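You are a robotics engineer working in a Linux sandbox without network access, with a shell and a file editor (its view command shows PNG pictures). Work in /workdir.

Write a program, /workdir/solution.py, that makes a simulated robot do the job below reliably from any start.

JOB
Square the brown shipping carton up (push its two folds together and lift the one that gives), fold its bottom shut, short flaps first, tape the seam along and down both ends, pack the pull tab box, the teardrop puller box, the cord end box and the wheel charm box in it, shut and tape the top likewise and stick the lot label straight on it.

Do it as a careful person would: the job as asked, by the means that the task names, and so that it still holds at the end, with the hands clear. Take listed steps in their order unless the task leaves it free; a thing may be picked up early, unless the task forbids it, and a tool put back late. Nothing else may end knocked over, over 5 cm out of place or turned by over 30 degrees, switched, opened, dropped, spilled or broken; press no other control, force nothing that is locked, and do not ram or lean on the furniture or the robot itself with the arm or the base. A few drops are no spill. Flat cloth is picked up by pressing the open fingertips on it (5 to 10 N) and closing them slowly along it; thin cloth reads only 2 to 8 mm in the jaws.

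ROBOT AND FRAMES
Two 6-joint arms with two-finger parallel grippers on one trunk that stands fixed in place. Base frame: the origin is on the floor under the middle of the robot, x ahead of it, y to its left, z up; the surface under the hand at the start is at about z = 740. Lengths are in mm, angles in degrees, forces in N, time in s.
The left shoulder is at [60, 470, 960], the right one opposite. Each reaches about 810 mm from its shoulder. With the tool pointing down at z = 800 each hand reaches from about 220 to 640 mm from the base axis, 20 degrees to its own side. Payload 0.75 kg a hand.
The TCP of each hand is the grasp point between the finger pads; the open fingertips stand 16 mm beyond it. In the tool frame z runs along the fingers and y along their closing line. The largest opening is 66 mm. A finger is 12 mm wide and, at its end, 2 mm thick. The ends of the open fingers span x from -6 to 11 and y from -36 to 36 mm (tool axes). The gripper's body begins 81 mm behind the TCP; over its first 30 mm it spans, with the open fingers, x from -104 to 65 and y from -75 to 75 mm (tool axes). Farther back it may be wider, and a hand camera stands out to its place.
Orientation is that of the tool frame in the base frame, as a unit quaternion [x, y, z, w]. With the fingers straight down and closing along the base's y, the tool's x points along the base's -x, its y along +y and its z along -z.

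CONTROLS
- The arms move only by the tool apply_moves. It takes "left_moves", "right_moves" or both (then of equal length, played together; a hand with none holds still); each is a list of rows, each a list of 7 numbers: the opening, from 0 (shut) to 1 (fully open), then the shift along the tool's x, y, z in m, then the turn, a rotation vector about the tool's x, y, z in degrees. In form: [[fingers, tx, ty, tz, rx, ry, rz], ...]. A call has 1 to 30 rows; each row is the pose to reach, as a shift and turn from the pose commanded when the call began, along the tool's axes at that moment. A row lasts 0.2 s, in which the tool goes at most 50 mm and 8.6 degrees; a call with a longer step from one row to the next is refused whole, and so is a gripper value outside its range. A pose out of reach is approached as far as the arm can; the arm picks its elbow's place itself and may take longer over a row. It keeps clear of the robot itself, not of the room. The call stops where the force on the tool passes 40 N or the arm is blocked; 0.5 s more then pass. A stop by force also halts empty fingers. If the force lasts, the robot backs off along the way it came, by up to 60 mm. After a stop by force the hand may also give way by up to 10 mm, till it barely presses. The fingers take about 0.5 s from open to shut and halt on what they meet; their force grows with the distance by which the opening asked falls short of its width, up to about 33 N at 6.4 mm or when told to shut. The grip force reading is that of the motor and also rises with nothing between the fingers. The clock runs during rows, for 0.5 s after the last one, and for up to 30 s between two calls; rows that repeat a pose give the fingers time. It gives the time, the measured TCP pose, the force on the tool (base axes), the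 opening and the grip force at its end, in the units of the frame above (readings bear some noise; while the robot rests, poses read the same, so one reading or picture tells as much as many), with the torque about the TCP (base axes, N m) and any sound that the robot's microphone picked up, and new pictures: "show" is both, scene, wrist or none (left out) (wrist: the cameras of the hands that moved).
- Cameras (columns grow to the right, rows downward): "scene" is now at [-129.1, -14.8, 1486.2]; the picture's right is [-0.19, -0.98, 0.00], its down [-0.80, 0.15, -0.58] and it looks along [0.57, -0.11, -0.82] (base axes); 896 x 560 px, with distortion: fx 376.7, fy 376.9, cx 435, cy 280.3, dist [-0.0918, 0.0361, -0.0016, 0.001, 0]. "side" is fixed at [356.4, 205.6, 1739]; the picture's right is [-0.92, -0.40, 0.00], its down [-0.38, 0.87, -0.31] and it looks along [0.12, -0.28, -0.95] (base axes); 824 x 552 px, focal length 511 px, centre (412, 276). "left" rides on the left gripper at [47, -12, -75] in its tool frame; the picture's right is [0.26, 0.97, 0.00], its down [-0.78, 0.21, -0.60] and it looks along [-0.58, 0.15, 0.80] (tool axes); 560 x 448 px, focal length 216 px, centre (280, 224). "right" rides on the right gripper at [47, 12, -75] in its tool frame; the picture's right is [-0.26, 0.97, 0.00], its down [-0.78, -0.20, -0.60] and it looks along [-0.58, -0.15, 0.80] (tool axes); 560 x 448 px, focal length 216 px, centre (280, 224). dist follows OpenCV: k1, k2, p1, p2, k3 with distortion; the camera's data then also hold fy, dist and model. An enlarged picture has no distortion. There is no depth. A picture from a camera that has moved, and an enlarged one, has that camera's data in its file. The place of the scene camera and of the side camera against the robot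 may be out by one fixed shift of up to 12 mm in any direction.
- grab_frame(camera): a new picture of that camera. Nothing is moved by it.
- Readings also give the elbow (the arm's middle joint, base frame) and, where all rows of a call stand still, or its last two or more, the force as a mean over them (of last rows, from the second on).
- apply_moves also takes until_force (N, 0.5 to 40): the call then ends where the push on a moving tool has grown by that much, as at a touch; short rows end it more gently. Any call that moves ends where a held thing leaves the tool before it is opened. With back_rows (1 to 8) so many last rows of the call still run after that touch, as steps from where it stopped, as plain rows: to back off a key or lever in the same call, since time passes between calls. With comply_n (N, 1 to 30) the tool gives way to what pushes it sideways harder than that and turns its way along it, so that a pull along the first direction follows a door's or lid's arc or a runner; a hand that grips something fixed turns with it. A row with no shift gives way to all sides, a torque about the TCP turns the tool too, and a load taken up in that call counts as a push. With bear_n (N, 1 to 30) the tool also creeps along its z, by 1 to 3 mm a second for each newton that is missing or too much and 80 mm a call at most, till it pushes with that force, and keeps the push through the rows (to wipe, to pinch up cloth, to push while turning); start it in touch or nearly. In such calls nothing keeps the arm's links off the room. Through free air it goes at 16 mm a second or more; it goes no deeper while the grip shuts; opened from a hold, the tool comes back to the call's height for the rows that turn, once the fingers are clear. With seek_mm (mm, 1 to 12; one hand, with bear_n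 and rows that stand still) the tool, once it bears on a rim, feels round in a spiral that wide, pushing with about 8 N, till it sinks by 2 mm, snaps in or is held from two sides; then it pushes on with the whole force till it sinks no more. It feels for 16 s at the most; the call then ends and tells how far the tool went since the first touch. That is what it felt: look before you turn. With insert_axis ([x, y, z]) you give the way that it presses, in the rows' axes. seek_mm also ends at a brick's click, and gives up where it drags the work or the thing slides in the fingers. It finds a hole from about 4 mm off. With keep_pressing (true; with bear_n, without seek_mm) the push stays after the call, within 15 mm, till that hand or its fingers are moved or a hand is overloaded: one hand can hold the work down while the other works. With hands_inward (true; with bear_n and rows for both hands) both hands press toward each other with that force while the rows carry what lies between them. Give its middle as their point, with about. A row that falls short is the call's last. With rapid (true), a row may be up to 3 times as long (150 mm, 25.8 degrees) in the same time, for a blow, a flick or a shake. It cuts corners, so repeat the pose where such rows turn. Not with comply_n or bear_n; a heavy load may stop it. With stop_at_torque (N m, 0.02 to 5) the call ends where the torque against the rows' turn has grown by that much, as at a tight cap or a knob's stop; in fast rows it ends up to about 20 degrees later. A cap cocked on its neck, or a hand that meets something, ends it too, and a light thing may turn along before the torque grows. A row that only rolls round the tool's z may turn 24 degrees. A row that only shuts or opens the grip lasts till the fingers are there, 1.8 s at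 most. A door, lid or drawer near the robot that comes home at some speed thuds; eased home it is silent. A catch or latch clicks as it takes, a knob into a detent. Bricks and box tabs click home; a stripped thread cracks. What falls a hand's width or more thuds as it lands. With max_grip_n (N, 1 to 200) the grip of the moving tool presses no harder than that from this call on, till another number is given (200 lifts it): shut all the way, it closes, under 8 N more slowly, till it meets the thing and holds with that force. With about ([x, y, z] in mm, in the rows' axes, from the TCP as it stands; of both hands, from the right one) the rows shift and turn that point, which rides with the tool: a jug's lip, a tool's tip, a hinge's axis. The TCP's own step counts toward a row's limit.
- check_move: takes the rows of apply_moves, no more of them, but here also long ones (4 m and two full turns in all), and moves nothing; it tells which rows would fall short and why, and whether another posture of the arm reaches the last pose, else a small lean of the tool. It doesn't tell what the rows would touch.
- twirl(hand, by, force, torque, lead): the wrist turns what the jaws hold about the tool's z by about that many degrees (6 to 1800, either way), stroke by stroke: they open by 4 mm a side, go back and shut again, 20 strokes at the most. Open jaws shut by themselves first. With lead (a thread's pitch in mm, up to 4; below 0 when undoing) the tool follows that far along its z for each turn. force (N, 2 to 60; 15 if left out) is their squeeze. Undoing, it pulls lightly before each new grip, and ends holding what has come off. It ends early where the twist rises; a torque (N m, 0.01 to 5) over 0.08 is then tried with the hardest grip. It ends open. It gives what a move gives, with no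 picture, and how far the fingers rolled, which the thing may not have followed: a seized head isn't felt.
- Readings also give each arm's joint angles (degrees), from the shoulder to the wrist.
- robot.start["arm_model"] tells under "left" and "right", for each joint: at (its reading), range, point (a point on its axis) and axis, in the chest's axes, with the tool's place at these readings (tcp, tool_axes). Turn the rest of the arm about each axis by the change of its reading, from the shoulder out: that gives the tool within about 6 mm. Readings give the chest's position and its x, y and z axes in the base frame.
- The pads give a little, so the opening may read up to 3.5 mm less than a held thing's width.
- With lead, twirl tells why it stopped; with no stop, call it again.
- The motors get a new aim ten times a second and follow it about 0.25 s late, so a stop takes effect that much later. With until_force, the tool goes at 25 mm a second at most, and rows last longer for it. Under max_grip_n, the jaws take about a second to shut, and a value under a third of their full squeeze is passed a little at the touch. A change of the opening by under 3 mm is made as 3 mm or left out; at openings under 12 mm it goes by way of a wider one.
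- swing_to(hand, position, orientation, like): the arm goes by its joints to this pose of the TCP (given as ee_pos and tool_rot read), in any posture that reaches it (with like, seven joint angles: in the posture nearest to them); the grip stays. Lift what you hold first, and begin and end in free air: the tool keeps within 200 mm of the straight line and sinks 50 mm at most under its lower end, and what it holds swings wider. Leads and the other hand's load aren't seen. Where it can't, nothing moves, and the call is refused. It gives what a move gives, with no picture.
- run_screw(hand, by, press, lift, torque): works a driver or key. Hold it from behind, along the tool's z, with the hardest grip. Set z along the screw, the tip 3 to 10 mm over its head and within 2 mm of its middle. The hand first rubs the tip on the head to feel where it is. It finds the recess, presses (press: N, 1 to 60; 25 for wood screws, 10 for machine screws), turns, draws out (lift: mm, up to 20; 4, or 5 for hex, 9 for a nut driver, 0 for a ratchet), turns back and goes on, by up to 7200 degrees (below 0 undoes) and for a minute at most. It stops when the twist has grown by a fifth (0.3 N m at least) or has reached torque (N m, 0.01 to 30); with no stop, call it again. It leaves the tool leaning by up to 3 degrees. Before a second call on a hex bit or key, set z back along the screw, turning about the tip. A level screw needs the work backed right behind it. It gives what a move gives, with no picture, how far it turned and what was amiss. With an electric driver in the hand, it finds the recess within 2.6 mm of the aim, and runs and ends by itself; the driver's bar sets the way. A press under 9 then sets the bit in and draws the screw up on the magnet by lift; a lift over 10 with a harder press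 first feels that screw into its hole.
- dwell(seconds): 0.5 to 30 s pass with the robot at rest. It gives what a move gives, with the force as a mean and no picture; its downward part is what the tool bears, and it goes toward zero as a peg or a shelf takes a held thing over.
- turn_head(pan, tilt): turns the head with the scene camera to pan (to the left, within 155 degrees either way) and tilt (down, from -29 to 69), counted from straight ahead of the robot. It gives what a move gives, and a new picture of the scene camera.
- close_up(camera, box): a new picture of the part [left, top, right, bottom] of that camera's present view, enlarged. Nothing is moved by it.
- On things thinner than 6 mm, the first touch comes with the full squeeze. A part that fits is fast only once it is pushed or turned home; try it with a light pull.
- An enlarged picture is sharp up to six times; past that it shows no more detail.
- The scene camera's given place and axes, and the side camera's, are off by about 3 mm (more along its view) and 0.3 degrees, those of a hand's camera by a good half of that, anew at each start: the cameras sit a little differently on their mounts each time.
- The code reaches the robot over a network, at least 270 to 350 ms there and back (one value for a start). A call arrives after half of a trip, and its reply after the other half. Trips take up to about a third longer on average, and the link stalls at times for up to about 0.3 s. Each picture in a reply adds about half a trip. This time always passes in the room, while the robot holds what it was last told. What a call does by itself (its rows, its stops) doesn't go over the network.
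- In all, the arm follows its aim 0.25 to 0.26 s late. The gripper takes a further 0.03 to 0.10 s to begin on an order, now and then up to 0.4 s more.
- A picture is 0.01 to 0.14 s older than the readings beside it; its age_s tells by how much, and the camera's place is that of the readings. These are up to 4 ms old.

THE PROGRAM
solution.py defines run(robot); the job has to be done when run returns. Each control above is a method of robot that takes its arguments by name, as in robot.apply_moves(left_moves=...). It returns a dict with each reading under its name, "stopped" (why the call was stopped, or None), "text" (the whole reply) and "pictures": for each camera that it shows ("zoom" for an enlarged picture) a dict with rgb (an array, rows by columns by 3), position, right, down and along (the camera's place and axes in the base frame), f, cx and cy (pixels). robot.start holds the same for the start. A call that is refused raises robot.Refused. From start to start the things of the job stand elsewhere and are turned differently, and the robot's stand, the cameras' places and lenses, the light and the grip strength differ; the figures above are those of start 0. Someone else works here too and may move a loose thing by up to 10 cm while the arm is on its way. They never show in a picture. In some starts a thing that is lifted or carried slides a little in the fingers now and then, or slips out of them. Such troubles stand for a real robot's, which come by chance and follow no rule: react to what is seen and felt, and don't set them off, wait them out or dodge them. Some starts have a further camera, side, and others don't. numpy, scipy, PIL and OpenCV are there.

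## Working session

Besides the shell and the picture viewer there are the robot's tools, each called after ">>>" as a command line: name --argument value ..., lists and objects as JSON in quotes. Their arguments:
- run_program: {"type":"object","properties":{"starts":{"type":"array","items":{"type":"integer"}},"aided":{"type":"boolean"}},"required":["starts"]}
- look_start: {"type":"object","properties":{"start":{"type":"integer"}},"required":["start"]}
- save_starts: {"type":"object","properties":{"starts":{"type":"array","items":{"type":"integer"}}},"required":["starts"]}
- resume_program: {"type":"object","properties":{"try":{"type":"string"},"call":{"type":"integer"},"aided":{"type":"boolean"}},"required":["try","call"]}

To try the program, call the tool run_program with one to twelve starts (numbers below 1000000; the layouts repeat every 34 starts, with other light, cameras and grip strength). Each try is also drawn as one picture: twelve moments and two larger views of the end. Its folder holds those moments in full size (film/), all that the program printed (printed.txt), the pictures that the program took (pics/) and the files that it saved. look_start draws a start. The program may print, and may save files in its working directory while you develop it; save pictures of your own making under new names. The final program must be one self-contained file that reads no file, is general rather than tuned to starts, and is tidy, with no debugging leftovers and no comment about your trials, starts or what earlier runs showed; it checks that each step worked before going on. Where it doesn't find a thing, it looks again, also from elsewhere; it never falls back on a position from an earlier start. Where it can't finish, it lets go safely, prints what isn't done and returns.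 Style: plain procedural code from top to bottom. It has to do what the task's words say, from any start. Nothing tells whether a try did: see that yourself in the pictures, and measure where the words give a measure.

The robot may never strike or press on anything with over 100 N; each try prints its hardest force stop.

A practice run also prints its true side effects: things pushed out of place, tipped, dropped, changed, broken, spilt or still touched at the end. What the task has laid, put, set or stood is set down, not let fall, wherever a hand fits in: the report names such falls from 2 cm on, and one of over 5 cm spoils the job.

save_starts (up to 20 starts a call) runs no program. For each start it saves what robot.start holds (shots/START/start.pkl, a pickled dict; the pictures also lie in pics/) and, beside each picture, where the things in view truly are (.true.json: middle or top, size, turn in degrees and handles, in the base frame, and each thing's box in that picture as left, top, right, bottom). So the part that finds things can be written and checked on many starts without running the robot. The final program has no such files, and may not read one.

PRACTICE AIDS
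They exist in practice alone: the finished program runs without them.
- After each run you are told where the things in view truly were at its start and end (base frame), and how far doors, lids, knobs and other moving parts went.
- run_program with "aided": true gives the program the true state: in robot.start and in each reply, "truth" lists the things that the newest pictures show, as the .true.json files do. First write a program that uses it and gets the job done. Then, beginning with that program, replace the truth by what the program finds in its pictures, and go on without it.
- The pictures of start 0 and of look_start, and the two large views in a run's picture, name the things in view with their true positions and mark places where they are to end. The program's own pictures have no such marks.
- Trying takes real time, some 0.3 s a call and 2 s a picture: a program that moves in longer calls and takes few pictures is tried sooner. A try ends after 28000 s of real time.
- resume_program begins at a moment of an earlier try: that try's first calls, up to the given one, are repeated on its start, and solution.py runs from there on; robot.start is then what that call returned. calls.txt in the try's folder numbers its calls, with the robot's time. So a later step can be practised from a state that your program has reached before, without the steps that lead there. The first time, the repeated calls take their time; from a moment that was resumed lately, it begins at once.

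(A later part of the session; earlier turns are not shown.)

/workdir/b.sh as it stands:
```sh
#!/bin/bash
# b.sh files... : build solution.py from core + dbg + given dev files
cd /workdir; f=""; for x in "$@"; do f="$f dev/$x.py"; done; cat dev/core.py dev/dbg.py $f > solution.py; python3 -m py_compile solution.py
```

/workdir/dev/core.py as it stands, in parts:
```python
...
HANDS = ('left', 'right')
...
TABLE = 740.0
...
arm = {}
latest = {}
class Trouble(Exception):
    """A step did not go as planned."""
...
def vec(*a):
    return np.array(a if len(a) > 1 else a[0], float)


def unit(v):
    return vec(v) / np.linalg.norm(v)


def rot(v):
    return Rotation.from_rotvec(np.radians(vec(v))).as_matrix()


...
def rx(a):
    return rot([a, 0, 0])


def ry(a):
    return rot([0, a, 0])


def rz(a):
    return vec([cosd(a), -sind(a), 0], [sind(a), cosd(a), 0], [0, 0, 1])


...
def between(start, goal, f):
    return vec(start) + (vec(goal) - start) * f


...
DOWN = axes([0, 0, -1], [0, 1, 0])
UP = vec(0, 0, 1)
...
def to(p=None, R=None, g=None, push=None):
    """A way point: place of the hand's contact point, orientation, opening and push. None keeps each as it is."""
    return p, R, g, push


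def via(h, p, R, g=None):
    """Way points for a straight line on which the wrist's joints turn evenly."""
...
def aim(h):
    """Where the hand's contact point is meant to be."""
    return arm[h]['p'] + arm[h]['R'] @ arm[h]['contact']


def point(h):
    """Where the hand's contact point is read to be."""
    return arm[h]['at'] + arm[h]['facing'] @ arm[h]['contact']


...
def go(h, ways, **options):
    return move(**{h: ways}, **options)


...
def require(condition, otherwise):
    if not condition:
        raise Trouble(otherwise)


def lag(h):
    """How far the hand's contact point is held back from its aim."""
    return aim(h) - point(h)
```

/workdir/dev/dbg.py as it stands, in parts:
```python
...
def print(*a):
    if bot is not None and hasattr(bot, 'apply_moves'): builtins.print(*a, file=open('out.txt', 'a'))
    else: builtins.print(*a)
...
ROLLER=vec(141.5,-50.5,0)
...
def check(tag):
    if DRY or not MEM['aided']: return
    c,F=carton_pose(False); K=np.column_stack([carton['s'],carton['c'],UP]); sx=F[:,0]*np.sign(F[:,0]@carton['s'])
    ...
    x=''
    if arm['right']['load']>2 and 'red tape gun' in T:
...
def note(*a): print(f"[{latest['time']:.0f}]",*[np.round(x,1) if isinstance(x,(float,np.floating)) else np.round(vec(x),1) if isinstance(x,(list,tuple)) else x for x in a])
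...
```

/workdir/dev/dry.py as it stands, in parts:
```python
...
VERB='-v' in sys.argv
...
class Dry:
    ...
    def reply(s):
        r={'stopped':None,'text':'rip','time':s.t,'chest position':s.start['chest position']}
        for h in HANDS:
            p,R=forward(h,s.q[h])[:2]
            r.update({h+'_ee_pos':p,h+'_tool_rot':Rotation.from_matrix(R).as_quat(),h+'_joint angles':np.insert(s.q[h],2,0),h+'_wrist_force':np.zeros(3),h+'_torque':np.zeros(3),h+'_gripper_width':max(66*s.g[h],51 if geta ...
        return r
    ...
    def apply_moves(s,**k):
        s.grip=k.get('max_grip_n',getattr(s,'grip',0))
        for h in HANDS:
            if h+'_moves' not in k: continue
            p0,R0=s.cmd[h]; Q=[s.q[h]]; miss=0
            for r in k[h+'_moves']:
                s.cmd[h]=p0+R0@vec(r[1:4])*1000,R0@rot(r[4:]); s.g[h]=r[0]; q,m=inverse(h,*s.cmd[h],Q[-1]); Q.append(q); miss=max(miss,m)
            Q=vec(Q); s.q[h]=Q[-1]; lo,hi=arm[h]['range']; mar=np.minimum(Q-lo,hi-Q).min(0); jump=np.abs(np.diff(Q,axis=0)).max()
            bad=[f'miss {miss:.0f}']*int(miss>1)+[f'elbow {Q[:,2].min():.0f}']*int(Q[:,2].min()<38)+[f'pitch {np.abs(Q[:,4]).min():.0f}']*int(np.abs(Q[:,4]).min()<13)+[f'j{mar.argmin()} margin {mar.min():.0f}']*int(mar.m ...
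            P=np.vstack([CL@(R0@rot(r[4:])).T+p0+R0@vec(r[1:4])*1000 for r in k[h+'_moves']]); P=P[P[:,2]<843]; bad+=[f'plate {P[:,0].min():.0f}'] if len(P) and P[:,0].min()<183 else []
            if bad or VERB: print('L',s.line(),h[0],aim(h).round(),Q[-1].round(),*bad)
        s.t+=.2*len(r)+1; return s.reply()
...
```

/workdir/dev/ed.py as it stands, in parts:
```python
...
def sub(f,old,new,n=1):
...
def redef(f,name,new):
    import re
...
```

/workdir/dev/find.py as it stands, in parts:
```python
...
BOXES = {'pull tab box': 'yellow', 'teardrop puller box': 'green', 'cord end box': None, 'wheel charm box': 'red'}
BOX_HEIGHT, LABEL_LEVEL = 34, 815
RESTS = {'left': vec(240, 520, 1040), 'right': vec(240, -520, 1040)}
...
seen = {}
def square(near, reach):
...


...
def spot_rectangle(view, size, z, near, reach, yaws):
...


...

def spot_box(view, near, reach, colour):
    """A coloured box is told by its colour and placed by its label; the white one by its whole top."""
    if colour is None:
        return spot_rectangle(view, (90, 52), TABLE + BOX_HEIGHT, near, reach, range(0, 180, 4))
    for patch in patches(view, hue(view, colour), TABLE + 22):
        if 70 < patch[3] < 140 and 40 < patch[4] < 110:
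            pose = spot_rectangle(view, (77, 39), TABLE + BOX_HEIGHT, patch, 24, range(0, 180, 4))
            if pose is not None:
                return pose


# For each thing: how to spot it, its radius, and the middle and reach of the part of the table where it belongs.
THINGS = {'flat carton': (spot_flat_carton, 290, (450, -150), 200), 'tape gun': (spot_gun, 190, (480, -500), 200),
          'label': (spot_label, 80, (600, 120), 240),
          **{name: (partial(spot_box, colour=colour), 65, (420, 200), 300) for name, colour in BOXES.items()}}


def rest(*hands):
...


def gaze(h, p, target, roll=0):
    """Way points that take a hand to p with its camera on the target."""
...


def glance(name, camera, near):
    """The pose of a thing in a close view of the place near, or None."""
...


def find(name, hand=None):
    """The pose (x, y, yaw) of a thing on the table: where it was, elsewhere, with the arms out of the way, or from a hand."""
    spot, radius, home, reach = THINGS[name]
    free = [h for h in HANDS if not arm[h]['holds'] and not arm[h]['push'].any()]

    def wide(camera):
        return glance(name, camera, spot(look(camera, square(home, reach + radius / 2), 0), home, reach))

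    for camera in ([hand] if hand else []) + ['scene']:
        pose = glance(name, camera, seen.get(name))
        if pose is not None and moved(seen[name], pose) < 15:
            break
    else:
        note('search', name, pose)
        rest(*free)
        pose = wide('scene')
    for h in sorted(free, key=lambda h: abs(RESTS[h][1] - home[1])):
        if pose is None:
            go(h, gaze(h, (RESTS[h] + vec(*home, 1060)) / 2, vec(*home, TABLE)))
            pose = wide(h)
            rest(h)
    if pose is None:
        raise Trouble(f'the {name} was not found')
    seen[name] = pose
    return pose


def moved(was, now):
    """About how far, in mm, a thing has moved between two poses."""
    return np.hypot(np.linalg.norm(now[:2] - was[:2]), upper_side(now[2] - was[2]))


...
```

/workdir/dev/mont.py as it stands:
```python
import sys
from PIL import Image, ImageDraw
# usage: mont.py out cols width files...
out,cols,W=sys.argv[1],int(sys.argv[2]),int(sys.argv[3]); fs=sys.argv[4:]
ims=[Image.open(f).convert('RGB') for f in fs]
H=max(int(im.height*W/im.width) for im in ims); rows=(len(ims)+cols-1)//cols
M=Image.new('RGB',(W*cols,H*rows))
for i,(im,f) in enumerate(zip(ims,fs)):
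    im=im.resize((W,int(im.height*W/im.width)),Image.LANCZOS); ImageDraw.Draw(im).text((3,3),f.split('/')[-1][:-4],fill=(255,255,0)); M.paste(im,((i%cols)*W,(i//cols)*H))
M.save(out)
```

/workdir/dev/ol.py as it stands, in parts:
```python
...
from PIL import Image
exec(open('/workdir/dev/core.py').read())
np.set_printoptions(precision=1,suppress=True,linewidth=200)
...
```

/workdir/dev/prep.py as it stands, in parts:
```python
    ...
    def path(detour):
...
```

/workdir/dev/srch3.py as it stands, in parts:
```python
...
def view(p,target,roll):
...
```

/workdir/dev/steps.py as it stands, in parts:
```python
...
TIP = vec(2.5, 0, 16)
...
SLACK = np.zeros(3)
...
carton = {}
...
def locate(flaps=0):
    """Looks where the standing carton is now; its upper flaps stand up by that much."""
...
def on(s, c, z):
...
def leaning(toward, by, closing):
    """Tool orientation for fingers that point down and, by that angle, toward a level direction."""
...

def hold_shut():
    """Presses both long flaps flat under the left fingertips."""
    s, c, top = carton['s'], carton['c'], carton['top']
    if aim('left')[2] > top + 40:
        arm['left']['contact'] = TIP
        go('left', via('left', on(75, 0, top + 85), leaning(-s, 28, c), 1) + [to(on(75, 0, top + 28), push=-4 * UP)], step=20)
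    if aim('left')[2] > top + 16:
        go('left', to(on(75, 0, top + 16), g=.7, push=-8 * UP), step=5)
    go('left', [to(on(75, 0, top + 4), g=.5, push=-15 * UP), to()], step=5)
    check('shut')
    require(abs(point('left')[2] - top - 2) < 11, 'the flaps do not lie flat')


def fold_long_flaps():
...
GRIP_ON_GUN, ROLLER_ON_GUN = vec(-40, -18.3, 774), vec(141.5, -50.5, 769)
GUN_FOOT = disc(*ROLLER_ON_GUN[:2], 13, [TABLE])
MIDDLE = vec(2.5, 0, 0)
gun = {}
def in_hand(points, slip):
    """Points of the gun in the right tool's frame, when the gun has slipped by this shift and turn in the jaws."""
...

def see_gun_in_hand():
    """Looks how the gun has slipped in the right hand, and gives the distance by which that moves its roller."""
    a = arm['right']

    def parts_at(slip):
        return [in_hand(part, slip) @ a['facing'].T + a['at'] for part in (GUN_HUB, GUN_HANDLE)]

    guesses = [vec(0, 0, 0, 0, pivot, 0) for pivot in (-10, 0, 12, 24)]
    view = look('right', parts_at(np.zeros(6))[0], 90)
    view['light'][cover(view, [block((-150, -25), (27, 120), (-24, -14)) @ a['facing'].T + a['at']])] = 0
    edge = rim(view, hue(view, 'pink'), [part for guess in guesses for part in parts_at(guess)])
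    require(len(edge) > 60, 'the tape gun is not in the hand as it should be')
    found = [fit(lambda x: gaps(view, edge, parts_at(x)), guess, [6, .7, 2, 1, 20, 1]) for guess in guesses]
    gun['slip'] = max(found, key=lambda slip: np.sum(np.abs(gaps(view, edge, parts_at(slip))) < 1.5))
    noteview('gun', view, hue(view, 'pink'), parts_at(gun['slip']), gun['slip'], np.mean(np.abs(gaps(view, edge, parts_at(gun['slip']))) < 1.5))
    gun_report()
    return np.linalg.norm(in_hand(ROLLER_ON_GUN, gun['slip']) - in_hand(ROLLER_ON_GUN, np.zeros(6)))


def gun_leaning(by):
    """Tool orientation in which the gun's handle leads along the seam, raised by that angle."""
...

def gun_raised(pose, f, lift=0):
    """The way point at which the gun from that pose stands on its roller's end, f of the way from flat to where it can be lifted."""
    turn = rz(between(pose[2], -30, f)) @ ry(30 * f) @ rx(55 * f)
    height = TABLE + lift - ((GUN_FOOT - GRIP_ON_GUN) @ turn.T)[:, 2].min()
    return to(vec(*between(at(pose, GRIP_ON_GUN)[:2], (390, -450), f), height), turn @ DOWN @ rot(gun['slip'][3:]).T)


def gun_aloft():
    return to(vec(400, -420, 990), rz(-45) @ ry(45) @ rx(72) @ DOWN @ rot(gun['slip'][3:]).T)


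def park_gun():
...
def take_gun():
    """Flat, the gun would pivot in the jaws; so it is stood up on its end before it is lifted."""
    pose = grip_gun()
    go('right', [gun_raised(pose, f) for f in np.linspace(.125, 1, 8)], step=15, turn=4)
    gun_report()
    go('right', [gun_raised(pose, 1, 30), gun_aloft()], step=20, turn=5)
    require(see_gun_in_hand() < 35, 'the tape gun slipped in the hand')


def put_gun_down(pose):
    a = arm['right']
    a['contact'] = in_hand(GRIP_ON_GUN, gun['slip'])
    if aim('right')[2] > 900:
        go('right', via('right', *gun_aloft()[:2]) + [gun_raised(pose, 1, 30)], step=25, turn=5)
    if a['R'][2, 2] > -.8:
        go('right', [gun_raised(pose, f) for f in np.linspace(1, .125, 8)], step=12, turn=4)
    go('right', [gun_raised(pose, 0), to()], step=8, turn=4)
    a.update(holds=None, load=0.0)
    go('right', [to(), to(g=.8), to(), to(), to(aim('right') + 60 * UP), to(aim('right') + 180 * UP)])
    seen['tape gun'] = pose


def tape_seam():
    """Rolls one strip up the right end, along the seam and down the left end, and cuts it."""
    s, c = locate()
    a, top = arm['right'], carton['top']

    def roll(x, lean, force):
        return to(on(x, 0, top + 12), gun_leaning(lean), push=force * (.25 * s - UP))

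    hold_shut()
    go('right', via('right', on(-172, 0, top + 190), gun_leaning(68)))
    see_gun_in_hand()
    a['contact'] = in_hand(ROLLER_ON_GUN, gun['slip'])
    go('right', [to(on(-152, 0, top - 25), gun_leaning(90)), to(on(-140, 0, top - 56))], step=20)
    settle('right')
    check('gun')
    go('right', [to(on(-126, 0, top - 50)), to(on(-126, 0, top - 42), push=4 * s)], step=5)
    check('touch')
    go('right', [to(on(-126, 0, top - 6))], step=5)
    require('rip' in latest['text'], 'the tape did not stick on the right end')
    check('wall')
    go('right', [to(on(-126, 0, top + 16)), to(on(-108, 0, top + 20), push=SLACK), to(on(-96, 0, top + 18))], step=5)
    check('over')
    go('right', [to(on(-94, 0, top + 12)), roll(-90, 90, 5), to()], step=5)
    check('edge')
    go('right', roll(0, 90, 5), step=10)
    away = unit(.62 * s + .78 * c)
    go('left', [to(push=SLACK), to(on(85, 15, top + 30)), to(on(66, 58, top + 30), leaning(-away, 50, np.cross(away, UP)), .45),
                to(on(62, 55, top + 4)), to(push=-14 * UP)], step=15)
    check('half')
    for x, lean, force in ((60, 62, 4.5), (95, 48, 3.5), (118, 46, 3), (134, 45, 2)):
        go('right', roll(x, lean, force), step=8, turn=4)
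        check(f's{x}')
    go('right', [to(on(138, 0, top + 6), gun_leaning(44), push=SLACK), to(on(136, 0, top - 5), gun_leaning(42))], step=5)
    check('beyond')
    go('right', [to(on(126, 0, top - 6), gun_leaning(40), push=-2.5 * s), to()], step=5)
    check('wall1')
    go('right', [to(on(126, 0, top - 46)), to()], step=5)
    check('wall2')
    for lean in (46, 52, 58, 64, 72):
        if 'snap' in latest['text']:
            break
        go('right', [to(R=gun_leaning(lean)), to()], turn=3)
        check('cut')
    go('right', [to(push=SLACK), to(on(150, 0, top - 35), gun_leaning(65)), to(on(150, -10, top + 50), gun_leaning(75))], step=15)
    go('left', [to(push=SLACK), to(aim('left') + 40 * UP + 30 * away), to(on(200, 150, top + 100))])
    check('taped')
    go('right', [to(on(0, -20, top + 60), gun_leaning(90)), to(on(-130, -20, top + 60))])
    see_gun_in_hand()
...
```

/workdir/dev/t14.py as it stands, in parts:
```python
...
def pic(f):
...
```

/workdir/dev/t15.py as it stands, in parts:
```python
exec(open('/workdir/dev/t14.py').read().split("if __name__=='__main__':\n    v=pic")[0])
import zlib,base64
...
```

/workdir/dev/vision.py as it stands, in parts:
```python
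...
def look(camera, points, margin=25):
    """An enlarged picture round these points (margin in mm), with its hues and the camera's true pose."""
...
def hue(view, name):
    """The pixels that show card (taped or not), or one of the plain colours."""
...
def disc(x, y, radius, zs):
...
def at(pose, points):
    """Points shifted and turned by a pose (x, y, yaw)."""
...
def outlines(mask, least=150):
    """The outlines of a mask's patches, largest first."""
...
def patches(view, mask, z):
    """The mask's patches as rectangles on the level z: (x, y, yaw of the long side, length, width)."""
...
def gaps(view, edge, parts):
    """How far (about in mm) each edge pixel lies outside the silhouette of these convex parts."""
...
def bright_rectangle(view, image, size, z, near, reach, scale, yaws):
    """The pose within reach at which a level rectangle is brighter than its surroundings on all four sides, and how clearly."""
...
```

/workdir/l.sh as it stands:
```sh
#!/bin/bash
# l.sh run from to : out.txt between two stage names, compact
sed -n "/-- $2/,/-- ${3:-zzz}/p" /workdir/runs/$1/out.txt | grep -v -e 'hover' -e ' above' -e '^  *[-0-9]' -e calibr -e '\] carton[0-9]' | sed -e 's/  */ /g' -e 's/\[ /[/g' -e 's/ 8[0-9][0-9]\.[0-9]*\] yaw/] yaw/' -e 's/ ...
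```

View /workdir/v/a.png

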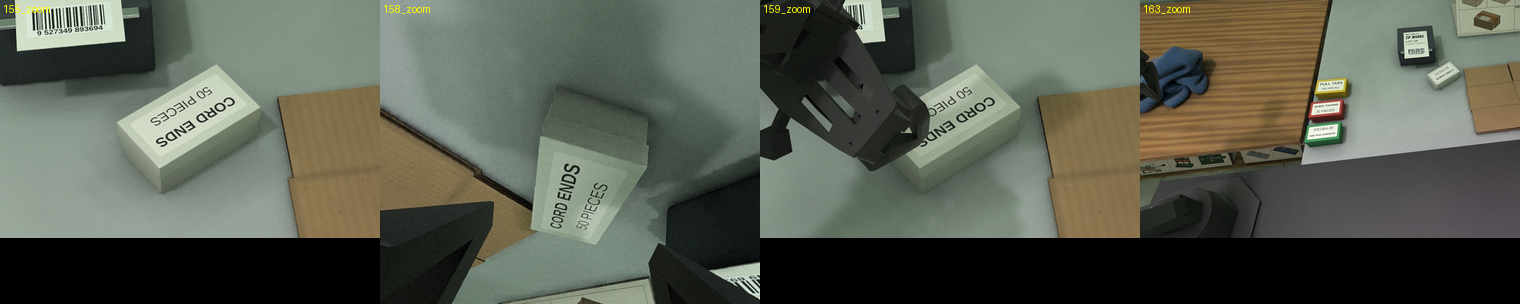

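```bash
cd /workdir && cat > /tmp/e.py <<'P'
import sys; sys.path.insert(0,'/workdir/dev')
from ed import *
redef('find','spot_box','''
def spot_box(view, near, reach, colour):
    """A coloured box is told by its colour and placed by its label; the white one by its top or its label."""
    if colour:
        tries = [((77, 39), patch, 24) for patch in patches(view, hue(view, colour), TABLE + 22)
                 if 70 < patch[3] < 140 and 40 < patch[4] < 110]
    else:
        tries = [((90, 52), near, reach), ((77, 39), near, reach)]
        coloured = [cv2.convexHull(line) for other in filter(None, BOXES.values()) for line in outlines(hue(view, other))]
        cv2.fillPoly(view['white'], [hull for hull in coloured if len(view['white']) ** 2 / 4 > cv2.contourArea(hull)], 3.5)
        stroke = 4 * view['f'] / np.linalg.norm(vec(*near[:2], TABLE) - view['position'])
        view['white'] = cv2.morphologyEx(view['white'], cv2.MORPH_CLOSE, np.ones((int(stroke) | 1,) * 2))
    for size, place, reach in tries:
        pose = spot_rectangle(view, size, TABLE + BOX_HEIGHT, place, reach, range(0, 180, 4))
        if pose is not None:
            return pose
''')
redef('find','find','''
def find(name, hand=None):
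    """The pose (x, y, yaw) of a thing on the table: where it was, elsewhere, with the arms out of the way, or from a hand."""
    spot, radius, home, reach = THINGS[name]
    free = [h for h in HANDS if not arm[h]['holds'] and not arm[h]['push'].any()]

    def still(camera):
        pose = glance(name, camera, seen.get(name))
        return pose if pose is not None and moved(seen[name], pose) < 15 else None

    def anywhere(camera):
        return glance(name, camera, spot(look(camera, square(home, reach + radius / 2), 0), home, reach))

    def sightings():
        yield from map(still, [hand, 'scene'] if hand else ['scene'])
        note('search', name)
        rest(*free)
        yield still('scene')
        yield anywhere('scene')
        for h in sorted(free, key=lambda h: abs(RESTS[h][1] - home[1])):
            go(h, gaze(h, (RESTS[h] + vec(*home, 1060)) / 2, vec(*home, TABLE)))
            pose = anywhere(h)
            rest(h)
            yield pose

    for pose in sightings():
        if pose is not None:
            seen[name] = pose
            return pose
    raise Trouble(f'the {name} was not found')
''')
redef('steps','gun_raised','''
def gun_raised(pose, f, lift=0):
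    """The way point at which the gun from that pose is rolled onto its rim, f of the way to where it can be lifted."""
    turn = rz(between(pose[2], 30, f)) @ rx(-62 * f)
    height = TABLE + lift - ((GUN_RIM - GRIP_ON_GUN) @ turn.T)[:, 2].min()
    return to(vec(*between(at(pose, GRIP_ON_GUN)[:2], (385, -490), f), height), turn @ DOWN @ rot(gun['slip'][3:]).T)
''')
redef('steps','gun_aloft','''
def gun_aloft():
    return to(vec(450, -420, 1020), rz(75) @ ry(45) @ rx(-78) @ DOWN @ rot(gun['slip'][3:]).T)
''')
sub('steps',"GUN_FOOT = disc(*ROLLER_ON_GUN[:2], 13, [TABLE])","GUN_RIM = disc(37.5, 9, 53.5, [TABLE])")
sub('steps',"so it is stood up on its end before it is lifted","so it is rolled onto its rim before it is lifted")
sub('steps',"go('right', via('right', *gun_aloft()[:2]) + [gun_raised(pose, 1, 30)], step=25, turn=5)","go('right', [gun_aloft(), gun_raised(pose, 1, 60)], step=25, turn=5)")
sub('steps',"[gun_raised(pose, 1, 30), gun_aloft()]","[gun_raised(pose, 1, 60), gun_aloft()]")
sub('steps',"go('right', via('right', on(-172, 0, top + 190), gun_leaning(68)))","go('right', to(on(-172, 0, top + 190), gun_leaning(68)), step=25, turn=5)")
sub('steps',"for pivot in (-10, 0, 12, 24)]","for pivot in (-10, 0, 12, 24, 36)]")
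sub('steps',"""    gun['slip'] = max(found, key=lambda slip: np.sum(np.abs(gaps(view, edge, parts_at(slip))) < 1.5))
""","""    gun['slip'] = max(found, key=lambda slip: (abs(slip[4]) < 50) * np.sum(np.abs(gaps(view, edge, parts_at(slip))) < 1.5))
""")
sub('steps',"""    see_gun_in_hand()
    a['contact'] = in_hand(ROLLER""","""    require(see_gun_in_hand() < 45, 'the tape gun slipped in the hand')
    a['contact'] = in_hand(ROLLER""")
redef('steps','hold_shut','''
def hold_shut():
    """Presses both long flaps flat under the left fingertips."""
    s, c, top = carton['s'], carton['c'], carton['top']
    if aim('left')[2] > top + 40:
        arm['left']['contact'] = TIP
        go('left', via('left', on(75, 0, top + 85), leaning(-s, 28, c), 1) + [to(on(75, 0, top + 28), push=-4 * UP)], step=20)
    x, y, z = aim('left')
    go('left', [to((x, y, min(z, top + 16)), g=.7 if z > top + 16 else None, push=-8 * UP),
                to((x, y, top + 4), g=.5, push=-15 * UP), to()], step=5)
    check('shut')
    require(abs(point('left')[2] - top - 2) < 11, 'the flaps do not lie flat')
''')
sub('steps',"""    s, c = locate()
    a, top = arm['right'], carton['top']
""","""    if not arm['left']['push'].any():
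        hold_shut()
    s, c = locate()
    a, top = arm['right'], carton['top']
""")
sub('steps',"""    hold_shut()
    go('right', to(on(-172""","""    go('right', to(on(-172""")
sub('dry',"            if bad or VERB:","""            if arm[h]['holds']=='tape gun':
                zz=[-(R0@rot(r[4:]))[2,2] for r in k[h+'_moves'] if (p0+R0@vec(r[1:4])*1000)[2]>850]; bad+=[f'steep {max(zz):.2f}'] if zz and max(zz)>.52 else []
            if bad or VERB:""")
P
python3 /tmp/e.py && ./b.sh vision find steps prep m2 && python3 dev/dry.py -v 6 2>&1 | grep -E 'take_gun|put_gun|tape_seam.* -2[345].\. +1[01]' | sed 's/  */ /g' | cut -c1-120 | tail -24; cat >> dev/t15.py <<'P'
print()
for n,reach,nr in (('158',16,near),('154',16,near),('159',16,near),('163',300,(420,200))):
    v=pic(f'/workdir/runs/067_start6/pics/{n}_zoom.png'); print(n,spot_box(v,nr,reach,None),[ '%.2f'%bright_rectangle(v,v['white'],s,774,nr,reach,2,range(0,180,4))[1] for s in((90,52),(77,39))])
P
python3 dev/t15.py | tail -4
```

```text
L take_gun:1183 grip_gun:1150 r [ 361. -661. 802.] [-32. 19. 118. -0. 42. -42.]
L take_gun:1183 grip_gun:1151 r [ 361. -661. 802.] [-32. 19. 117. 0. 43. -42.]
L take_gun:1183 grip_gun:1151 r [ 361. -661. 802.] [-32. 19. 119. -0. 42. -42.]
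L take_gun:1183 grip_gun:1151 r [ 361. -661. 802.] [-32. 19. 117. 0. 43. -42.]
L take_gun:1183 grip_gun:1152 r [ 361. -661. 774.] [-32. 24. 119. 0. 38. -42.]
L attempt:1398 take_gun:1184 r [ 385. -490. 827.] [ 29. 25. 136. -82. 64. 71.]
L attempt:1398 take_gun:1186 r [ 450. -420. 1020.] [ 32. -5. 139. -112. 61. 3.]
L put_gun_down:1194 r [ 385. -490. 887.] [ 29. 12. 136. -77. 66. 57.]
L put_gun_down:1196 r [ 364. -639. 785.] [-25. 19. 123. -11. 32. -28.]
L put_gun_down:1197 r [ 361. -661. 774.] [-32. 23. 118. 1. 38. -42.]
L put_gun_down:1199 r [ 361. -661. 954.] [-32. 2. 106. 0. 70. -42.]
L take_gun:1183 grip_gun:1150 r [ 361. -661. 802.] [-32. 19. 118. -0. 42. -42.]
L take_gun:1183 grip_gun:1151 r [ 361. -661. 802.] [-32. 19. 117. 0. 43. -42.]
L take_gun:1183 grip_gun:1151 r [ 361. -661. 802.] [-32. 19. 119. -0. 42. -42.]
L take_gun:1183 grip_gun:1151 r [ 361. -661. 802.] [-32. 19. 117. 0. 43. -42.]
L take_gun:1183 grip_gun:1152 r [ 361. -661. 774.] [-32. 24. 119. 0. 38. -42.]
L attempt:1398 take_gun:1184 r [ 385. -490. 827.] [ 29. 25. 136. -82. 64. 71.]
L attempt:1398 take_gun:1186 r [ 450. -420. 1020.] [ 32. -5. 139. -112. 61. 3.]
L tape_seam:1213 r [ 440. -249. 1026.] [ 37. -2. 141. -161. 54. -36.]
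L put_gun_down:1194 r [ 385. -490. 887.] [ 29. 12. 136. -77. 66. 57.]
L put_gun_down:1196 r [ 364. -639. 785.] [-25. 19. 123. -11. 32. -28.]
L put_gun_down:1197 r [ 361. -661. 774.] [-32. 23. 118. 1. 38. -42.]
L put_gun_down:1199 r [ 361. -661. 954.] [-32. 2. 106. 0. 70. -42.]
158 None ['0.52', '0.50']
154 [452.6 -59.5 121. ] ['0.82', '0.58']
159 None ['0.45', '0.41']
163 [452.6 -59.5 120.5] ['0.81', '0.53']
```

```bash
cd /workdir && ./r.sh UNTIL=flip 067_start6:gunb 067_start18:gunb
```

```text
067_start6 ['335 564.8 s dwell']
067_start18 ['357 575.4 s dwell']
```

>>> resume_program --try "067_start6" --call 335 --aided true

```text
start 6: the program ran to its end; ended at 725 s after 134 calls; force stops 0; side effects: none; picture: runs/069_start6/film.png
truly, at the start (base frame, mm): brown shipping carton middle [370.0, -240.0, 742.0], turned -90.0 degrees; pull tab box middle [265.0, -31.0, 757.0], turned 176.0 degrees; brown shipping carton inside top [330.0, -240.0, 818.0], turned -90.0 degrees; teardrop puller box middle [265.0, 91.0, 757.0], turned -38.0 degrees; cord end box middle [458.0, -63.0, 757.0], turned 121.0 degrees; wheel charm box middle [423.0, 71.0, 757.0], turned -21.0 degrees; lot label middle [554.0, 15.0, 815.0], turned -90.0 degrees; brown shipping carton left wall middle [370.0, -205.0, 748.0], turned to 2.0 degrees (shut 90.0, open 0.0); brown shipping carton back wall middle [370.0, -390.0, 751.0], turned to 178.0 degrees (shut 90.0, open 0.0); brown shipping carton front top flap middle [454.0, -240.0, 742.0], turned to 0.0 degrees (shut 90.0, open 0.0); brown shipping carton left top flap middle [450.0, -205.0, 748.0], turned to 0.0 degrees (shut 90.0, open 0.0); brown shipping carton back top flap middle [454.0, -390.0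, 751.0], turned to 0.0 degrees (shut 90.0, open 0.0); brown shipping carton left bottom flap middle [290.0, -205.0, 748.0], turned to 0.0 degrees (shut 90.0, open 0.0); brown shipping carton front bottom flap middle [286.0, -240.0, 742.0], turned to 0.0 degrees (shut 90.0, open 0.0); brown shipping carton back bottom flap middle [286.0, -390.0, 751.0], turned to 0.0 degrees (shut 90.0, open 0.0); label feeder middle [580.0, 15.0, 777.0], turned -90.0 degrees
truly, at the end (base frame, mm): brown shipping carton middle [300.0, -107.0, 861.0], turned -67.0 degrees; pull tab box middle [450.0, 283.0, 757.0], turned -91.0 degrees; brown shipping carton inside top [370.0, -77.0, 901.0], turned -67.0 degrees; teardrop puller box middle [533.0, 288.0, 757.0], turned 90.0 degrees; cord end box middle [493.0, 65.0, 757.0], turned 103.0 degrees; wheel charm box middle [370.0, 288.0, 757.0], turned -90.0 degrees; lot label middle [554.0, 15.0, 815.0], turned -90.0 degrees; red tape gun middle [404.0, -639.0, 769.0], turned 12.0 degrees; brown shipping carton right wall middle [416.0, -182.0, 861.0], turned to 88.3 degrees (shut 90.0, open 0.0); brown shipping carton right bottom flap middle [401.0, -146.0, 903.0], turned to 90.5 degrees (shut 90.0, open 0.0)
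truly, parts that move: brown shipping carton left wall turns from 90 (shut) to 0 (open) degrees: 2 at the start, 2 to 88.3 on the way, 88.3 at the end; brown shipping carton back wall turns from 90 (shut) to 0 (open) degrees: 178 at the start, 91.7 to 178 on the way, 91.7 at the end; brown shipping carton front top flap turns from 90 (shut) to 0 (open) degrees: 0 at the start, 0 to 0.6 on the way, 0.6 at the end; brown shipping carton left top flap turns from 90 (shut) to 0 (open) degrees: 0 at the start, 0 to 1.1 on the way, 0.9 at the end; brown shipping carton back top flap turns from 90 (shut) to 0 (open) degrees: 0 at the start, 0 to 0 on the way, 0 at the end; brown shipping carton left bottom flap turns from 90 (shut) to 0 (open) degrees: 0 at the start, 0 to 90 on the way, 90 at the end; brown shipping carton front bottom flap turns from 90 (shut) to 0 (open) degrees: 0 at the start, 0 to 90.3 on the way, 89.9 at the end; brown shipping carton back bottom flap turns from 90 (shut) to 0 (open) degrees: 0 at the start, 0 to 90.3 on the way, 90.3 at the end
```

```bash
cd /workdir; CUT=200 ./l.sh 069_start6 gunb | sed -E 's/ (bbf|fbf|lbf|rbf)=90//g; s/ \| L \[[^]]*\]//; s/ d \[/ [/'
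```

```text
[565] -- gunb
[585] gun true roller [-180.9 -32.7 19. ] rot [0.5 4.7 -0.2] seen [-179. -32.2 5. ]
[591] gun01 [-0.3 -0.6 -2.3 -0.8 4.9 -0.2] share 0.65
[591] gun true roller [-177.3 -34.6 20. ] rot [-0.1 4.4 -0.2] seen [-178.3 -32.1 18.7]
[596] -- tapeb
located t=596 [-0.8 1.8] yaw -0.9 R [1. 2. 0.5] roller [-241.6 45.8 910.7] a 124
[605] gun03 [-1.4 -0.7 -1.8 -0.6 5.2 -0.3] share 0.66
[605] gun true roller [-176.3 -31.6 21.9] rot [-0.8 4.8 0. ] seen [-179.3 -31.7 20.1]
gun t=614 [-0.7 1.7] yaw -1.0 R [1.1 3.8 4.4] roller [-137.8 2.1 860. ] a 91
touch t=618 [-0.5 1.8] yaw -1.0 tilt 1 R [4. -0.4 -0.7] roller [-125.6 -0.7 867.7] a 89
wall t=623 [-0.3 1.8] yaw -0.8 R [8.4 -2.7 -2.4] roller [-125.5 -1.7 901.7] a 89
 >> heard: rip
over t=629 [-0.3 1.8] yaw -0.8 R [-1.6 2.4 2.8] roller [-100.2 2. 930.3] a 89
 >> heard: rip
edge t=633 [0.1 1.6] yaw -0.8 R [4.1 -0.6 -1.4] roller [-84.3 -2.7 921. ] a 92
 >> heard: rip, rip
half t=643 [-0.2 2.5] yaw -0.7 R [9. -4.7 -1.2] roller [8.4 -2.9 920.2] a 92
 >> heard: rip, rip
s60 t=648 [-0.1 3.] yaw -0.7 R [3.4 -5.8 -1.4] roller [63.1 -4.8 920.1] a 63
 >> heard: rip
s95 t=652 [0.1 3.1] yaw -0.6 R [3.7 -4.8 -1.5] roller [97.3 -8. 920. ] a 48
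s118 t=656 [0.2 3.3] yaw -0.7 R [14.3 -8.5 -14.4] roller [131.6 -9.6 905.7] a 49
s134 t=659 [0.2 3.3] yaw -0.7 R [10. -4.1 -7.5] roller [143.3 -5.1 913.7] a 47
beyond t=663 [0.1 3.4] yaw -0.8 R [1.5 6.1 8.2] roller [136.7 5.4 912.3] a 42
wall1 t=667 [0.1 3.4] yaw -0.8 R [-6.8 9.4 12.1] roller [119.9 7.5 914.2] a 39
wall2 t=672 [0.2 3.7] yaw -0.7 R [-8.8 10.5 12.3] roller [126.9 9.3 865.2] a 43
cut t=676 [0.2 3.7] yaw -0.7 R [-9.3 7.3 8.9] roller [126.8 6.8 864.1] a 48
 >> heard: snap
cut t=680 [0.2 3.7] yaw -0.7 R [-7.6 7.3 7.4] roller [128.2 6.2 864.1] a 54
taped t=688 [-0.9 -0.1] yaw -1.0 R [-3.9 5.6 2.2] roller [159.2 -2.8 961. ] a 78
[693] gun04 [-1.9 -0.1 -2.3 -1. 5.1 1.4] share 0.48
[693] gun true roller [-178. -40.7 24.9] rot [-2.8 5.2 2.6] seen [-178.9 -36.5 19.4]
[698] -- backb
```

```bash
cd /workdir && ls runs/069_start6/*.png | tr '\n' ' '; python3 dev/mont.py v/a.png 2 700 runs/069_start6/tapedb.png runs/069_start6/tapedsb.png; grep tape_seam runs/069_start6/log.txt | sed -E 's/ q\[[^]]*\]//; s/tape_seam://' | tail -22 | cut -c1-100
```

```text
runs/069_start6/carton02.png runs/069_start6/film.png runs/069_start6/gun01.png runs/069_start6/gun03.png runs/069_start6/gun04.png runs/069_start6/tapedb.png runs/069_start6/tapedsb.png 610 1218 r [426 -207 853] e[0.3 1.8 0.8] r[0 -0 0] F[2 0 3] w21.8
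611 1219 settle:309 r [426 -207 853] e[-1.1 -0.7 -2.6] r[-0 0 -0] F[6 5 -10] w21.8
613 1219 settle:309 r [426 -207 853] e[-1.2 -0.8 -1.5] r[-0 0 -0] F[2 2 -13] w21.8
614 1219 settle:309 r [426 -207 853] e[3 2.5 4.4] r[0 -0 -0] F[1 2 -10] w21.8
618 1221 r [421 -194 867] e[-1.9 3.5 -0.7] r[0 0 0] F[4 -1 -14] w22.0
623 1223 r [421 -194 903] e[-5.9 6.6 -2.4] r[1 1 0] F[3 -0 -14] w22.0
629 1226 r [409 -166 927] e[2.8 -0.5 2.8] r[-0 -1 0] F[-5 -9 -5] w21.8
633 1228 r [406 -161 921] e[-2.2 3.5 -1.4] r[1 1 -0] F[-5 -5 -1] w21.8
638 1230 r [370 -78 921] e[-7.8 5.9 -1 ] r[1 2 -0] F[-2 -8 1] w21.8
643 1232 l [396 0 913] e[5.8 11 0.8] r[4 -4 -1] F[-1 -1 35] w29.3
648 1236 r [346 -23 921] e[-6.7 0.8 -1.4] r[0 1 0] F[-1 -11 4] w21.8
652 1236 r [333 9 921] e[-5.8 1.5 -1.5] r[0 1 0] F[-0 -14 1] w21.8
656 1236 r [323 30 921] e[-13.5 9.7 -14.4] r[2 3 0] F[-0 -18 -4] w21.8
659 1236 r [317 45 921] e[-7.8 7.5 -7.5] r[2 1 0] F[-1 -19 -4] w21.8
663 1238 r [316 46 904] e[5 3.8 8.2] r[1 -2 0] F[0 -20 -3] w21.8
667 1240 r [320 37 903] e[11.3 -2.5 12.1] r[-1 -3 -0] F[1 27 -6] w21.8
672 1242 r [320 37 863] e[13.1 -3.9 12.3] r[-0 -3 -1] F[1 3 -0] w22.3
676 1247 r [320 37 863] e[10.4 -5.6 8.9] r[-1 -2 -0] F[0 25 -9] w22.3
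680 1247 r [320 37 863] e[9.7 -4.1 7.4] r[-1 -2 0] F[0 23 -10] w22.3
685 1249 r [301 55 959] e[6.8 -1.6 0.6] r[-1 -2 0] F[0 8 -10] w22.3
688 1250 l [428 165 1009] e[1.7 3.9 -1.1] r[-0 -0 0] F[16 -6 0] w29.9
693 1252 r [404 -206 969] e[1.3 -3.6 -4.3] r[-1 -0 -0] F[8 9 -4] w22.3
```

View /workdir/v/a.png

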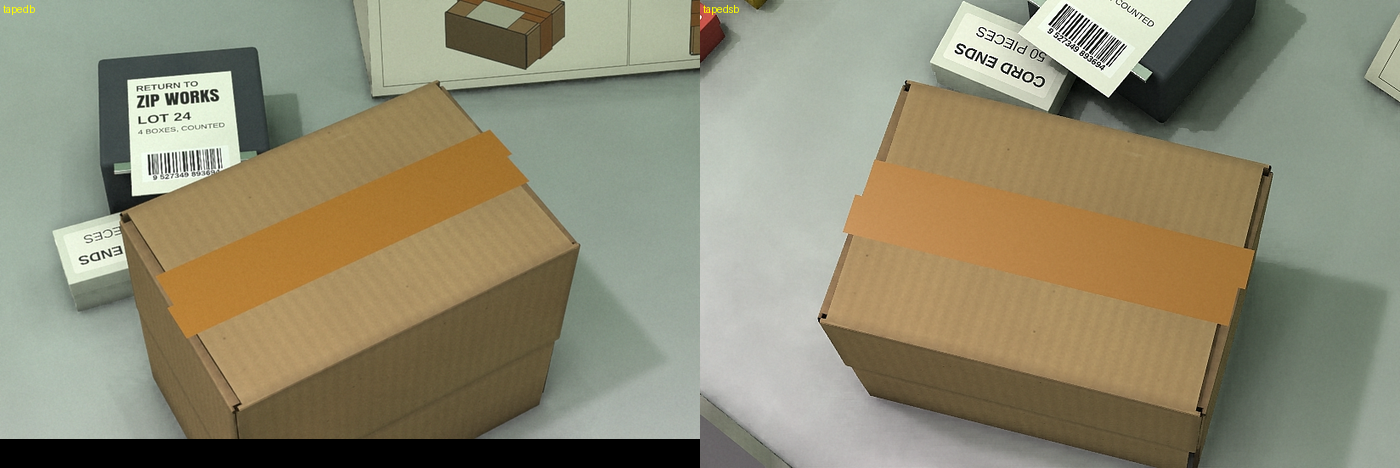

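```bash
cd /workdir && cat > /tmp/e.py <<'P'
import sys; sys.path.insert(0,'/workdir/dev')
from ed import *
s=open('/workdir/dev/core.py').read().rstrip()+'''


def bear(h):
    """Moves a pushing hand's aim to where the surface is felt, so that the whole push arrives. Gives that shift."""
    way, start = unit(arm[h]['push']), aim(h)
    for _ in range(3):
        short = lag(h) @ way
        if abs(short) < 2.5:
            break
        go(h, [to(aim(h) - way * np.clip(short, -12, 12)), to()], step=6)
    return aim(h) - start


def heard(sound):
    return re.search(rf'heard:.*\\b{sound}\\b', latest['text']) is not None
'''
open('/workdir/dev/core.py','w').write(s)
sub('steps',"force * (.25 * s - UP)","force * (.12 * s - UP)")
sub('steps',"""    go('right', [to(on(-126, 0, top - 50)), to(on(-126, 0, top - 42), push=4 * s)], step=5)
    check('touch')
    go('right', [to(on(-126, 0, top - 6))], step=5)
    require('rip' in latest['text'], 'the tape did not stick on the right end')
    check('wall')
    go('right', [to(on(-126, 0, top + 16)), to(on(-108, 0, top + 20), push=SLACK), to(on(-96, 0, top + 18))], step=5)
""","""    go('right', [to(on(-126, 0, top - 52)), to(on(-124, 0, top - 48), push=4.5 * s), to()], step=5)
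    deeper = bear('right')
    check('touch')
    go('right', [to(on(-124, 0, top - 6) + deeper)], step=5)
    require(heard('rip'), 'the tape did not stick on the right end')
    check('wall')
    go('right', [to(on(-124, 0, top + 16)), to(on(-108, 0, top + 20), push=SLACK), to(on(-96, 0, top + 18))], step=5)
""")
sub('steps',"to(push=-14 * UP)], step=15)","to(push=-11 * UP)], step=15)")
sub('steps',"((60, 62, 4.5), (95, 48, 3.5), (118, 46, 3), (134, 45, 2))","((60, 62, 5), (92, 46, 4.5), (112, 44, 4.2), (132, 44, 2))")
sub('steps',"""gun_leaning(44), push=SLACK), to(on(136, 0, top - 5), gun_leaning(42))], step=5)""","""gun_leaning(43), push=SLACK), to(on(136, 0, top - 14), gun_leaning(40))], step=5)""")
sub('steps',"""    go('right', [to(on(126, 0, top - 6), gun_leaning(40), push=-2.5 * s), to()], step=5)
    check('wall1')
    go('right', [to(on(126, 0, top - 46)), to()], step=5)
""","""    go('right', [to(on(123, 0, top - 16), gun_leaning(37), push=-4.5 * s), to()], step=5)
    check('wall0')
    deeper = bear('right')
    check('wall1')
    go('right', [to(on(123, 0, top - 50) + deeper), to()], step=5)
""")
sub('steps',"""    for lean in (46, 52, 58, 64, 72):
        if 'snap' in latest['text']:""","""    for lean in (45, 52, 60, 70):
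        if heard('snap'):""")
sub('dry',"'text':'rip'","'text':'heard: rip'")
P
python3 /tmp/e.py; grep tape_seam runs/069_start6/log.txt | sed -n '18,22p' | sed -E 's/.* q/q/' | tr '\n' ' '; ./r.sh UNTIL=flip 069_start6:tapeb 067_start6:gunb
```

```text
q[87 49 60 -96 68 -121] q[86 44 67 -97 67 -114] q[86 40 72 -97 66 -107] q[84 23 78 -92 61 -95] q[20 25 75 49 89 -104] 069_start6 ['354 596.0 s dwell']
067_start6 ['335 564.8 s dwell']
```

>>> resume_program --try "067_start6" --call 335 --aided true

```text
start 6: the program ran to its end; ended at 628 s after 49 calls; force stops 0; side effects: lot carton back bottom is still touched; lot carton front bottom is still touched; tape gun is still touched; picture: runs/070_start6/film.png
truly, at the start (base frame, mm): brown shipping carton middle [370.0, -240.0, 742.0], turned -90.0 degrees; pull tab box middle [265.0, -31.0, 757.0], turned 176.0 degrees; brown shipping carton inside top [330.0, -240.0, 818.0], turned -90.0 degrees; teardrop puller box middle [265.0, 91.0, 757.0], turned -38.0 degrees; cord end box middle [458.0, -63.0, 757.0], turned 121.0 degrees; wheel charm box middle [423.0, 71.0, 757.0], turned -21.0 degrees; lot label middle [554.0, 15.0, 815.0], turned -90.0 degrees; brown shipping carton left wall middle [370.0, -205.0, 748.0], turned to 2.0 degrees (shut 90.0, open 0.0); brown shipping carton back wall middle [370.0, -390.0, 751.0], turned to 178.0 degrees (shut 90.0, open 0.0); brown shipping carton front top flap middle [454.0, -240.0, 742.0], turned to 0.0 degrees (shut 90.0, open 0.0); brown shipping carton left top flap middle [450.0, -205.0, 748.0], turned to 0.0 degrees (shut 90.0, open 0.0); brown shipping carton back top flap middle [454.0, -390.0, 751.0], turned to 0.0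 degrees (shut 90.0, open 0.0); brown shipping carton left bottom flap middle [290.0, -205.0, 748.0], turned to 0.0 degrees (shut 90.0, open 0.0); brown shipping carton front bottom flap middle [286.0, -240.0, 742.0], turned to 0.0 degrees (shut 90.0, open 0.0); brown shipping carton back bottom flap middle [286.0, -390.0, 751.0], turned to 0.0 degrees (shut 90.0, open 0.0); label feeder middle [580.0, 15.0, 777.0], turned -90.0 degrees
truly, at the end (base frame, mm): brown shipping carton middle [301.0, -106.0, 862.0], turned -67.0 degrees; pull tab box middle [450.0, 283.0, 757.0], turned -91.0 degrees; brown shipping carton inside top [372.0, -75.0, 902.0], turned -67.0 degrees; teardrop puller box middle [533.0, 288.0, 757.0], turned 90.0 degrees; cord end box middle [493.0, 65.0, 757.0], turned 103.0 degrees; wheel charm box middle [370.0, 288.0, 757.0], turned -90.0 degrees; lot label middle [554.0, 15.0, 815.0], turned -90.0 degrees; brown shipping carton left bottom flap middle [343.0, -10.0, 903.0], turned to 90.0 degrees (shut 90.0, open 0.0); red tape gun middle [435.0, -223.0, 1044.0], turned -77.0 degrees; brown shipping carton left wall middle [329.0, 25.0, 861.0], turned to 88.3 degrees (shut 90.0, open 0.0); brown shipping carton front bottom flap middle [336.0, -91.0, 908.0], turned to 90.3 degrees (shut 90.0, open 0.0); brown shipping carton back bottom flap middle [409.0, -64.0, 908.0], turned to 90.3 degrees (shut 90.0, open 0.0); brown shipping carton back wall middle [444.0, -49.0, 862.0], turned to 91.7 degrees (shut 90.0, open 0.0); brown shipping carton right bottom flap middle [403.0, -145.0, 904.0], turned to 90.5 degrees (shut 90.0, open 0.0); brown shipping carton left top flap middle [329.0, 24.0, 781.0], turned to 1.0 degrees (shut 90.0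, open 0.0); brown shipping carton front top flap middle [302.0, -107.0, 778.0], turned to 0.6 degrees (shut 90.0, open 0.0)
truly, parts that move: brown shipping carton left wall turns from 90 (shut) to 0 (open) degrees: 2 at the start, 2 to 88.3 on the way, 88.3 at the end; brown shipping carton back wall turns from 90 (shut) to 0 (open) degrees: 178 at the start, 91.7 to 178 on the way, 91.7 at the end; brown shipping carton front top flap turns from 90 (shut) to 0 (open) degrees: 0 at the start, 0 to 0.6 on the way, 0.6 at the end; brown shipping carton left top flap turns from 90 (shut) to 0 (open) degrees: 0 at the start, 0 to 1.1 on the way, 1 at the end; brown shipping carton back top flap turns from 90 (shut) to 0 (open) degrees: 0 at the start, 0 to 0 on the way, 0 at the end; brown shipping carton left bottom flap turns from 90 (shut) to 0 (open) degrees: 0 at the start, 0 to 90 on the way, 90 at the end; brown shipping carton front bottom flap turns from 90 (shut) to 0 (open) degrees: 0 at the start, 0 to 90.3 on the way, 90.3 at the end; brown shipping carton back bottom flap turns from 90 (shut) to 0 (open) degrees: 0 at the start, 0 to 90.3 on the way, 90.3 at the end
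```

```bash
cd /workdir; CUT=200 ./l.sh 070_start6 tapeb | sed -E 's/ (bbf|fbf|lbf|rbf)=90//g; s/ \| L \[[^]]*\]//; s/ d \[/ [/'; python3 dev/mont.py v/a.png 2 600 runs/070_start6/tapedb.png runs/070_start6/tapedsb.png
```

```text
[596] -- tapeb
located t=596 [-0.7 1.8] yaw -0.9 R [0.4 1.4 0.1] roller [-245.1 51.1 910.1] a 123
[605] gun03 [-3.6 -0.8 -2.2 -0.7 5.5 -0.4] share 0.64
[605] gun true roller [-179. -30.5 21. ] rot [0.6 5. -0.6] seen [-181.4 -31.5 20.7]
gun t=614 [-0.7 1.7] yaw -1.0 R [-0.2 0.8 1.2] roller [-139.6 2. 856.5] a 90
touch t=622 [-0.2 1.8] yaw -0.9 R [4.4 0.4 1.8] roller [-125.8 0.9 859.5] a 83
TROUBLE the tape did not stick on the right end ['run:1868', 'job:1851', 'tape_seam:1240', 'require:341']Traceback (most recent call last):
  File "/workdir/dev/mont.py", line 5, in <module>
    ims=[Image.open(f).convert('RGB') for f in fs]
         ~~~~~~~~~~^^^
    fp = builtins.open(filename, "rb")
FileNotFoundError: [Errno 2] No such file or directory: 'runs/070_start6/tapedb.png'
```

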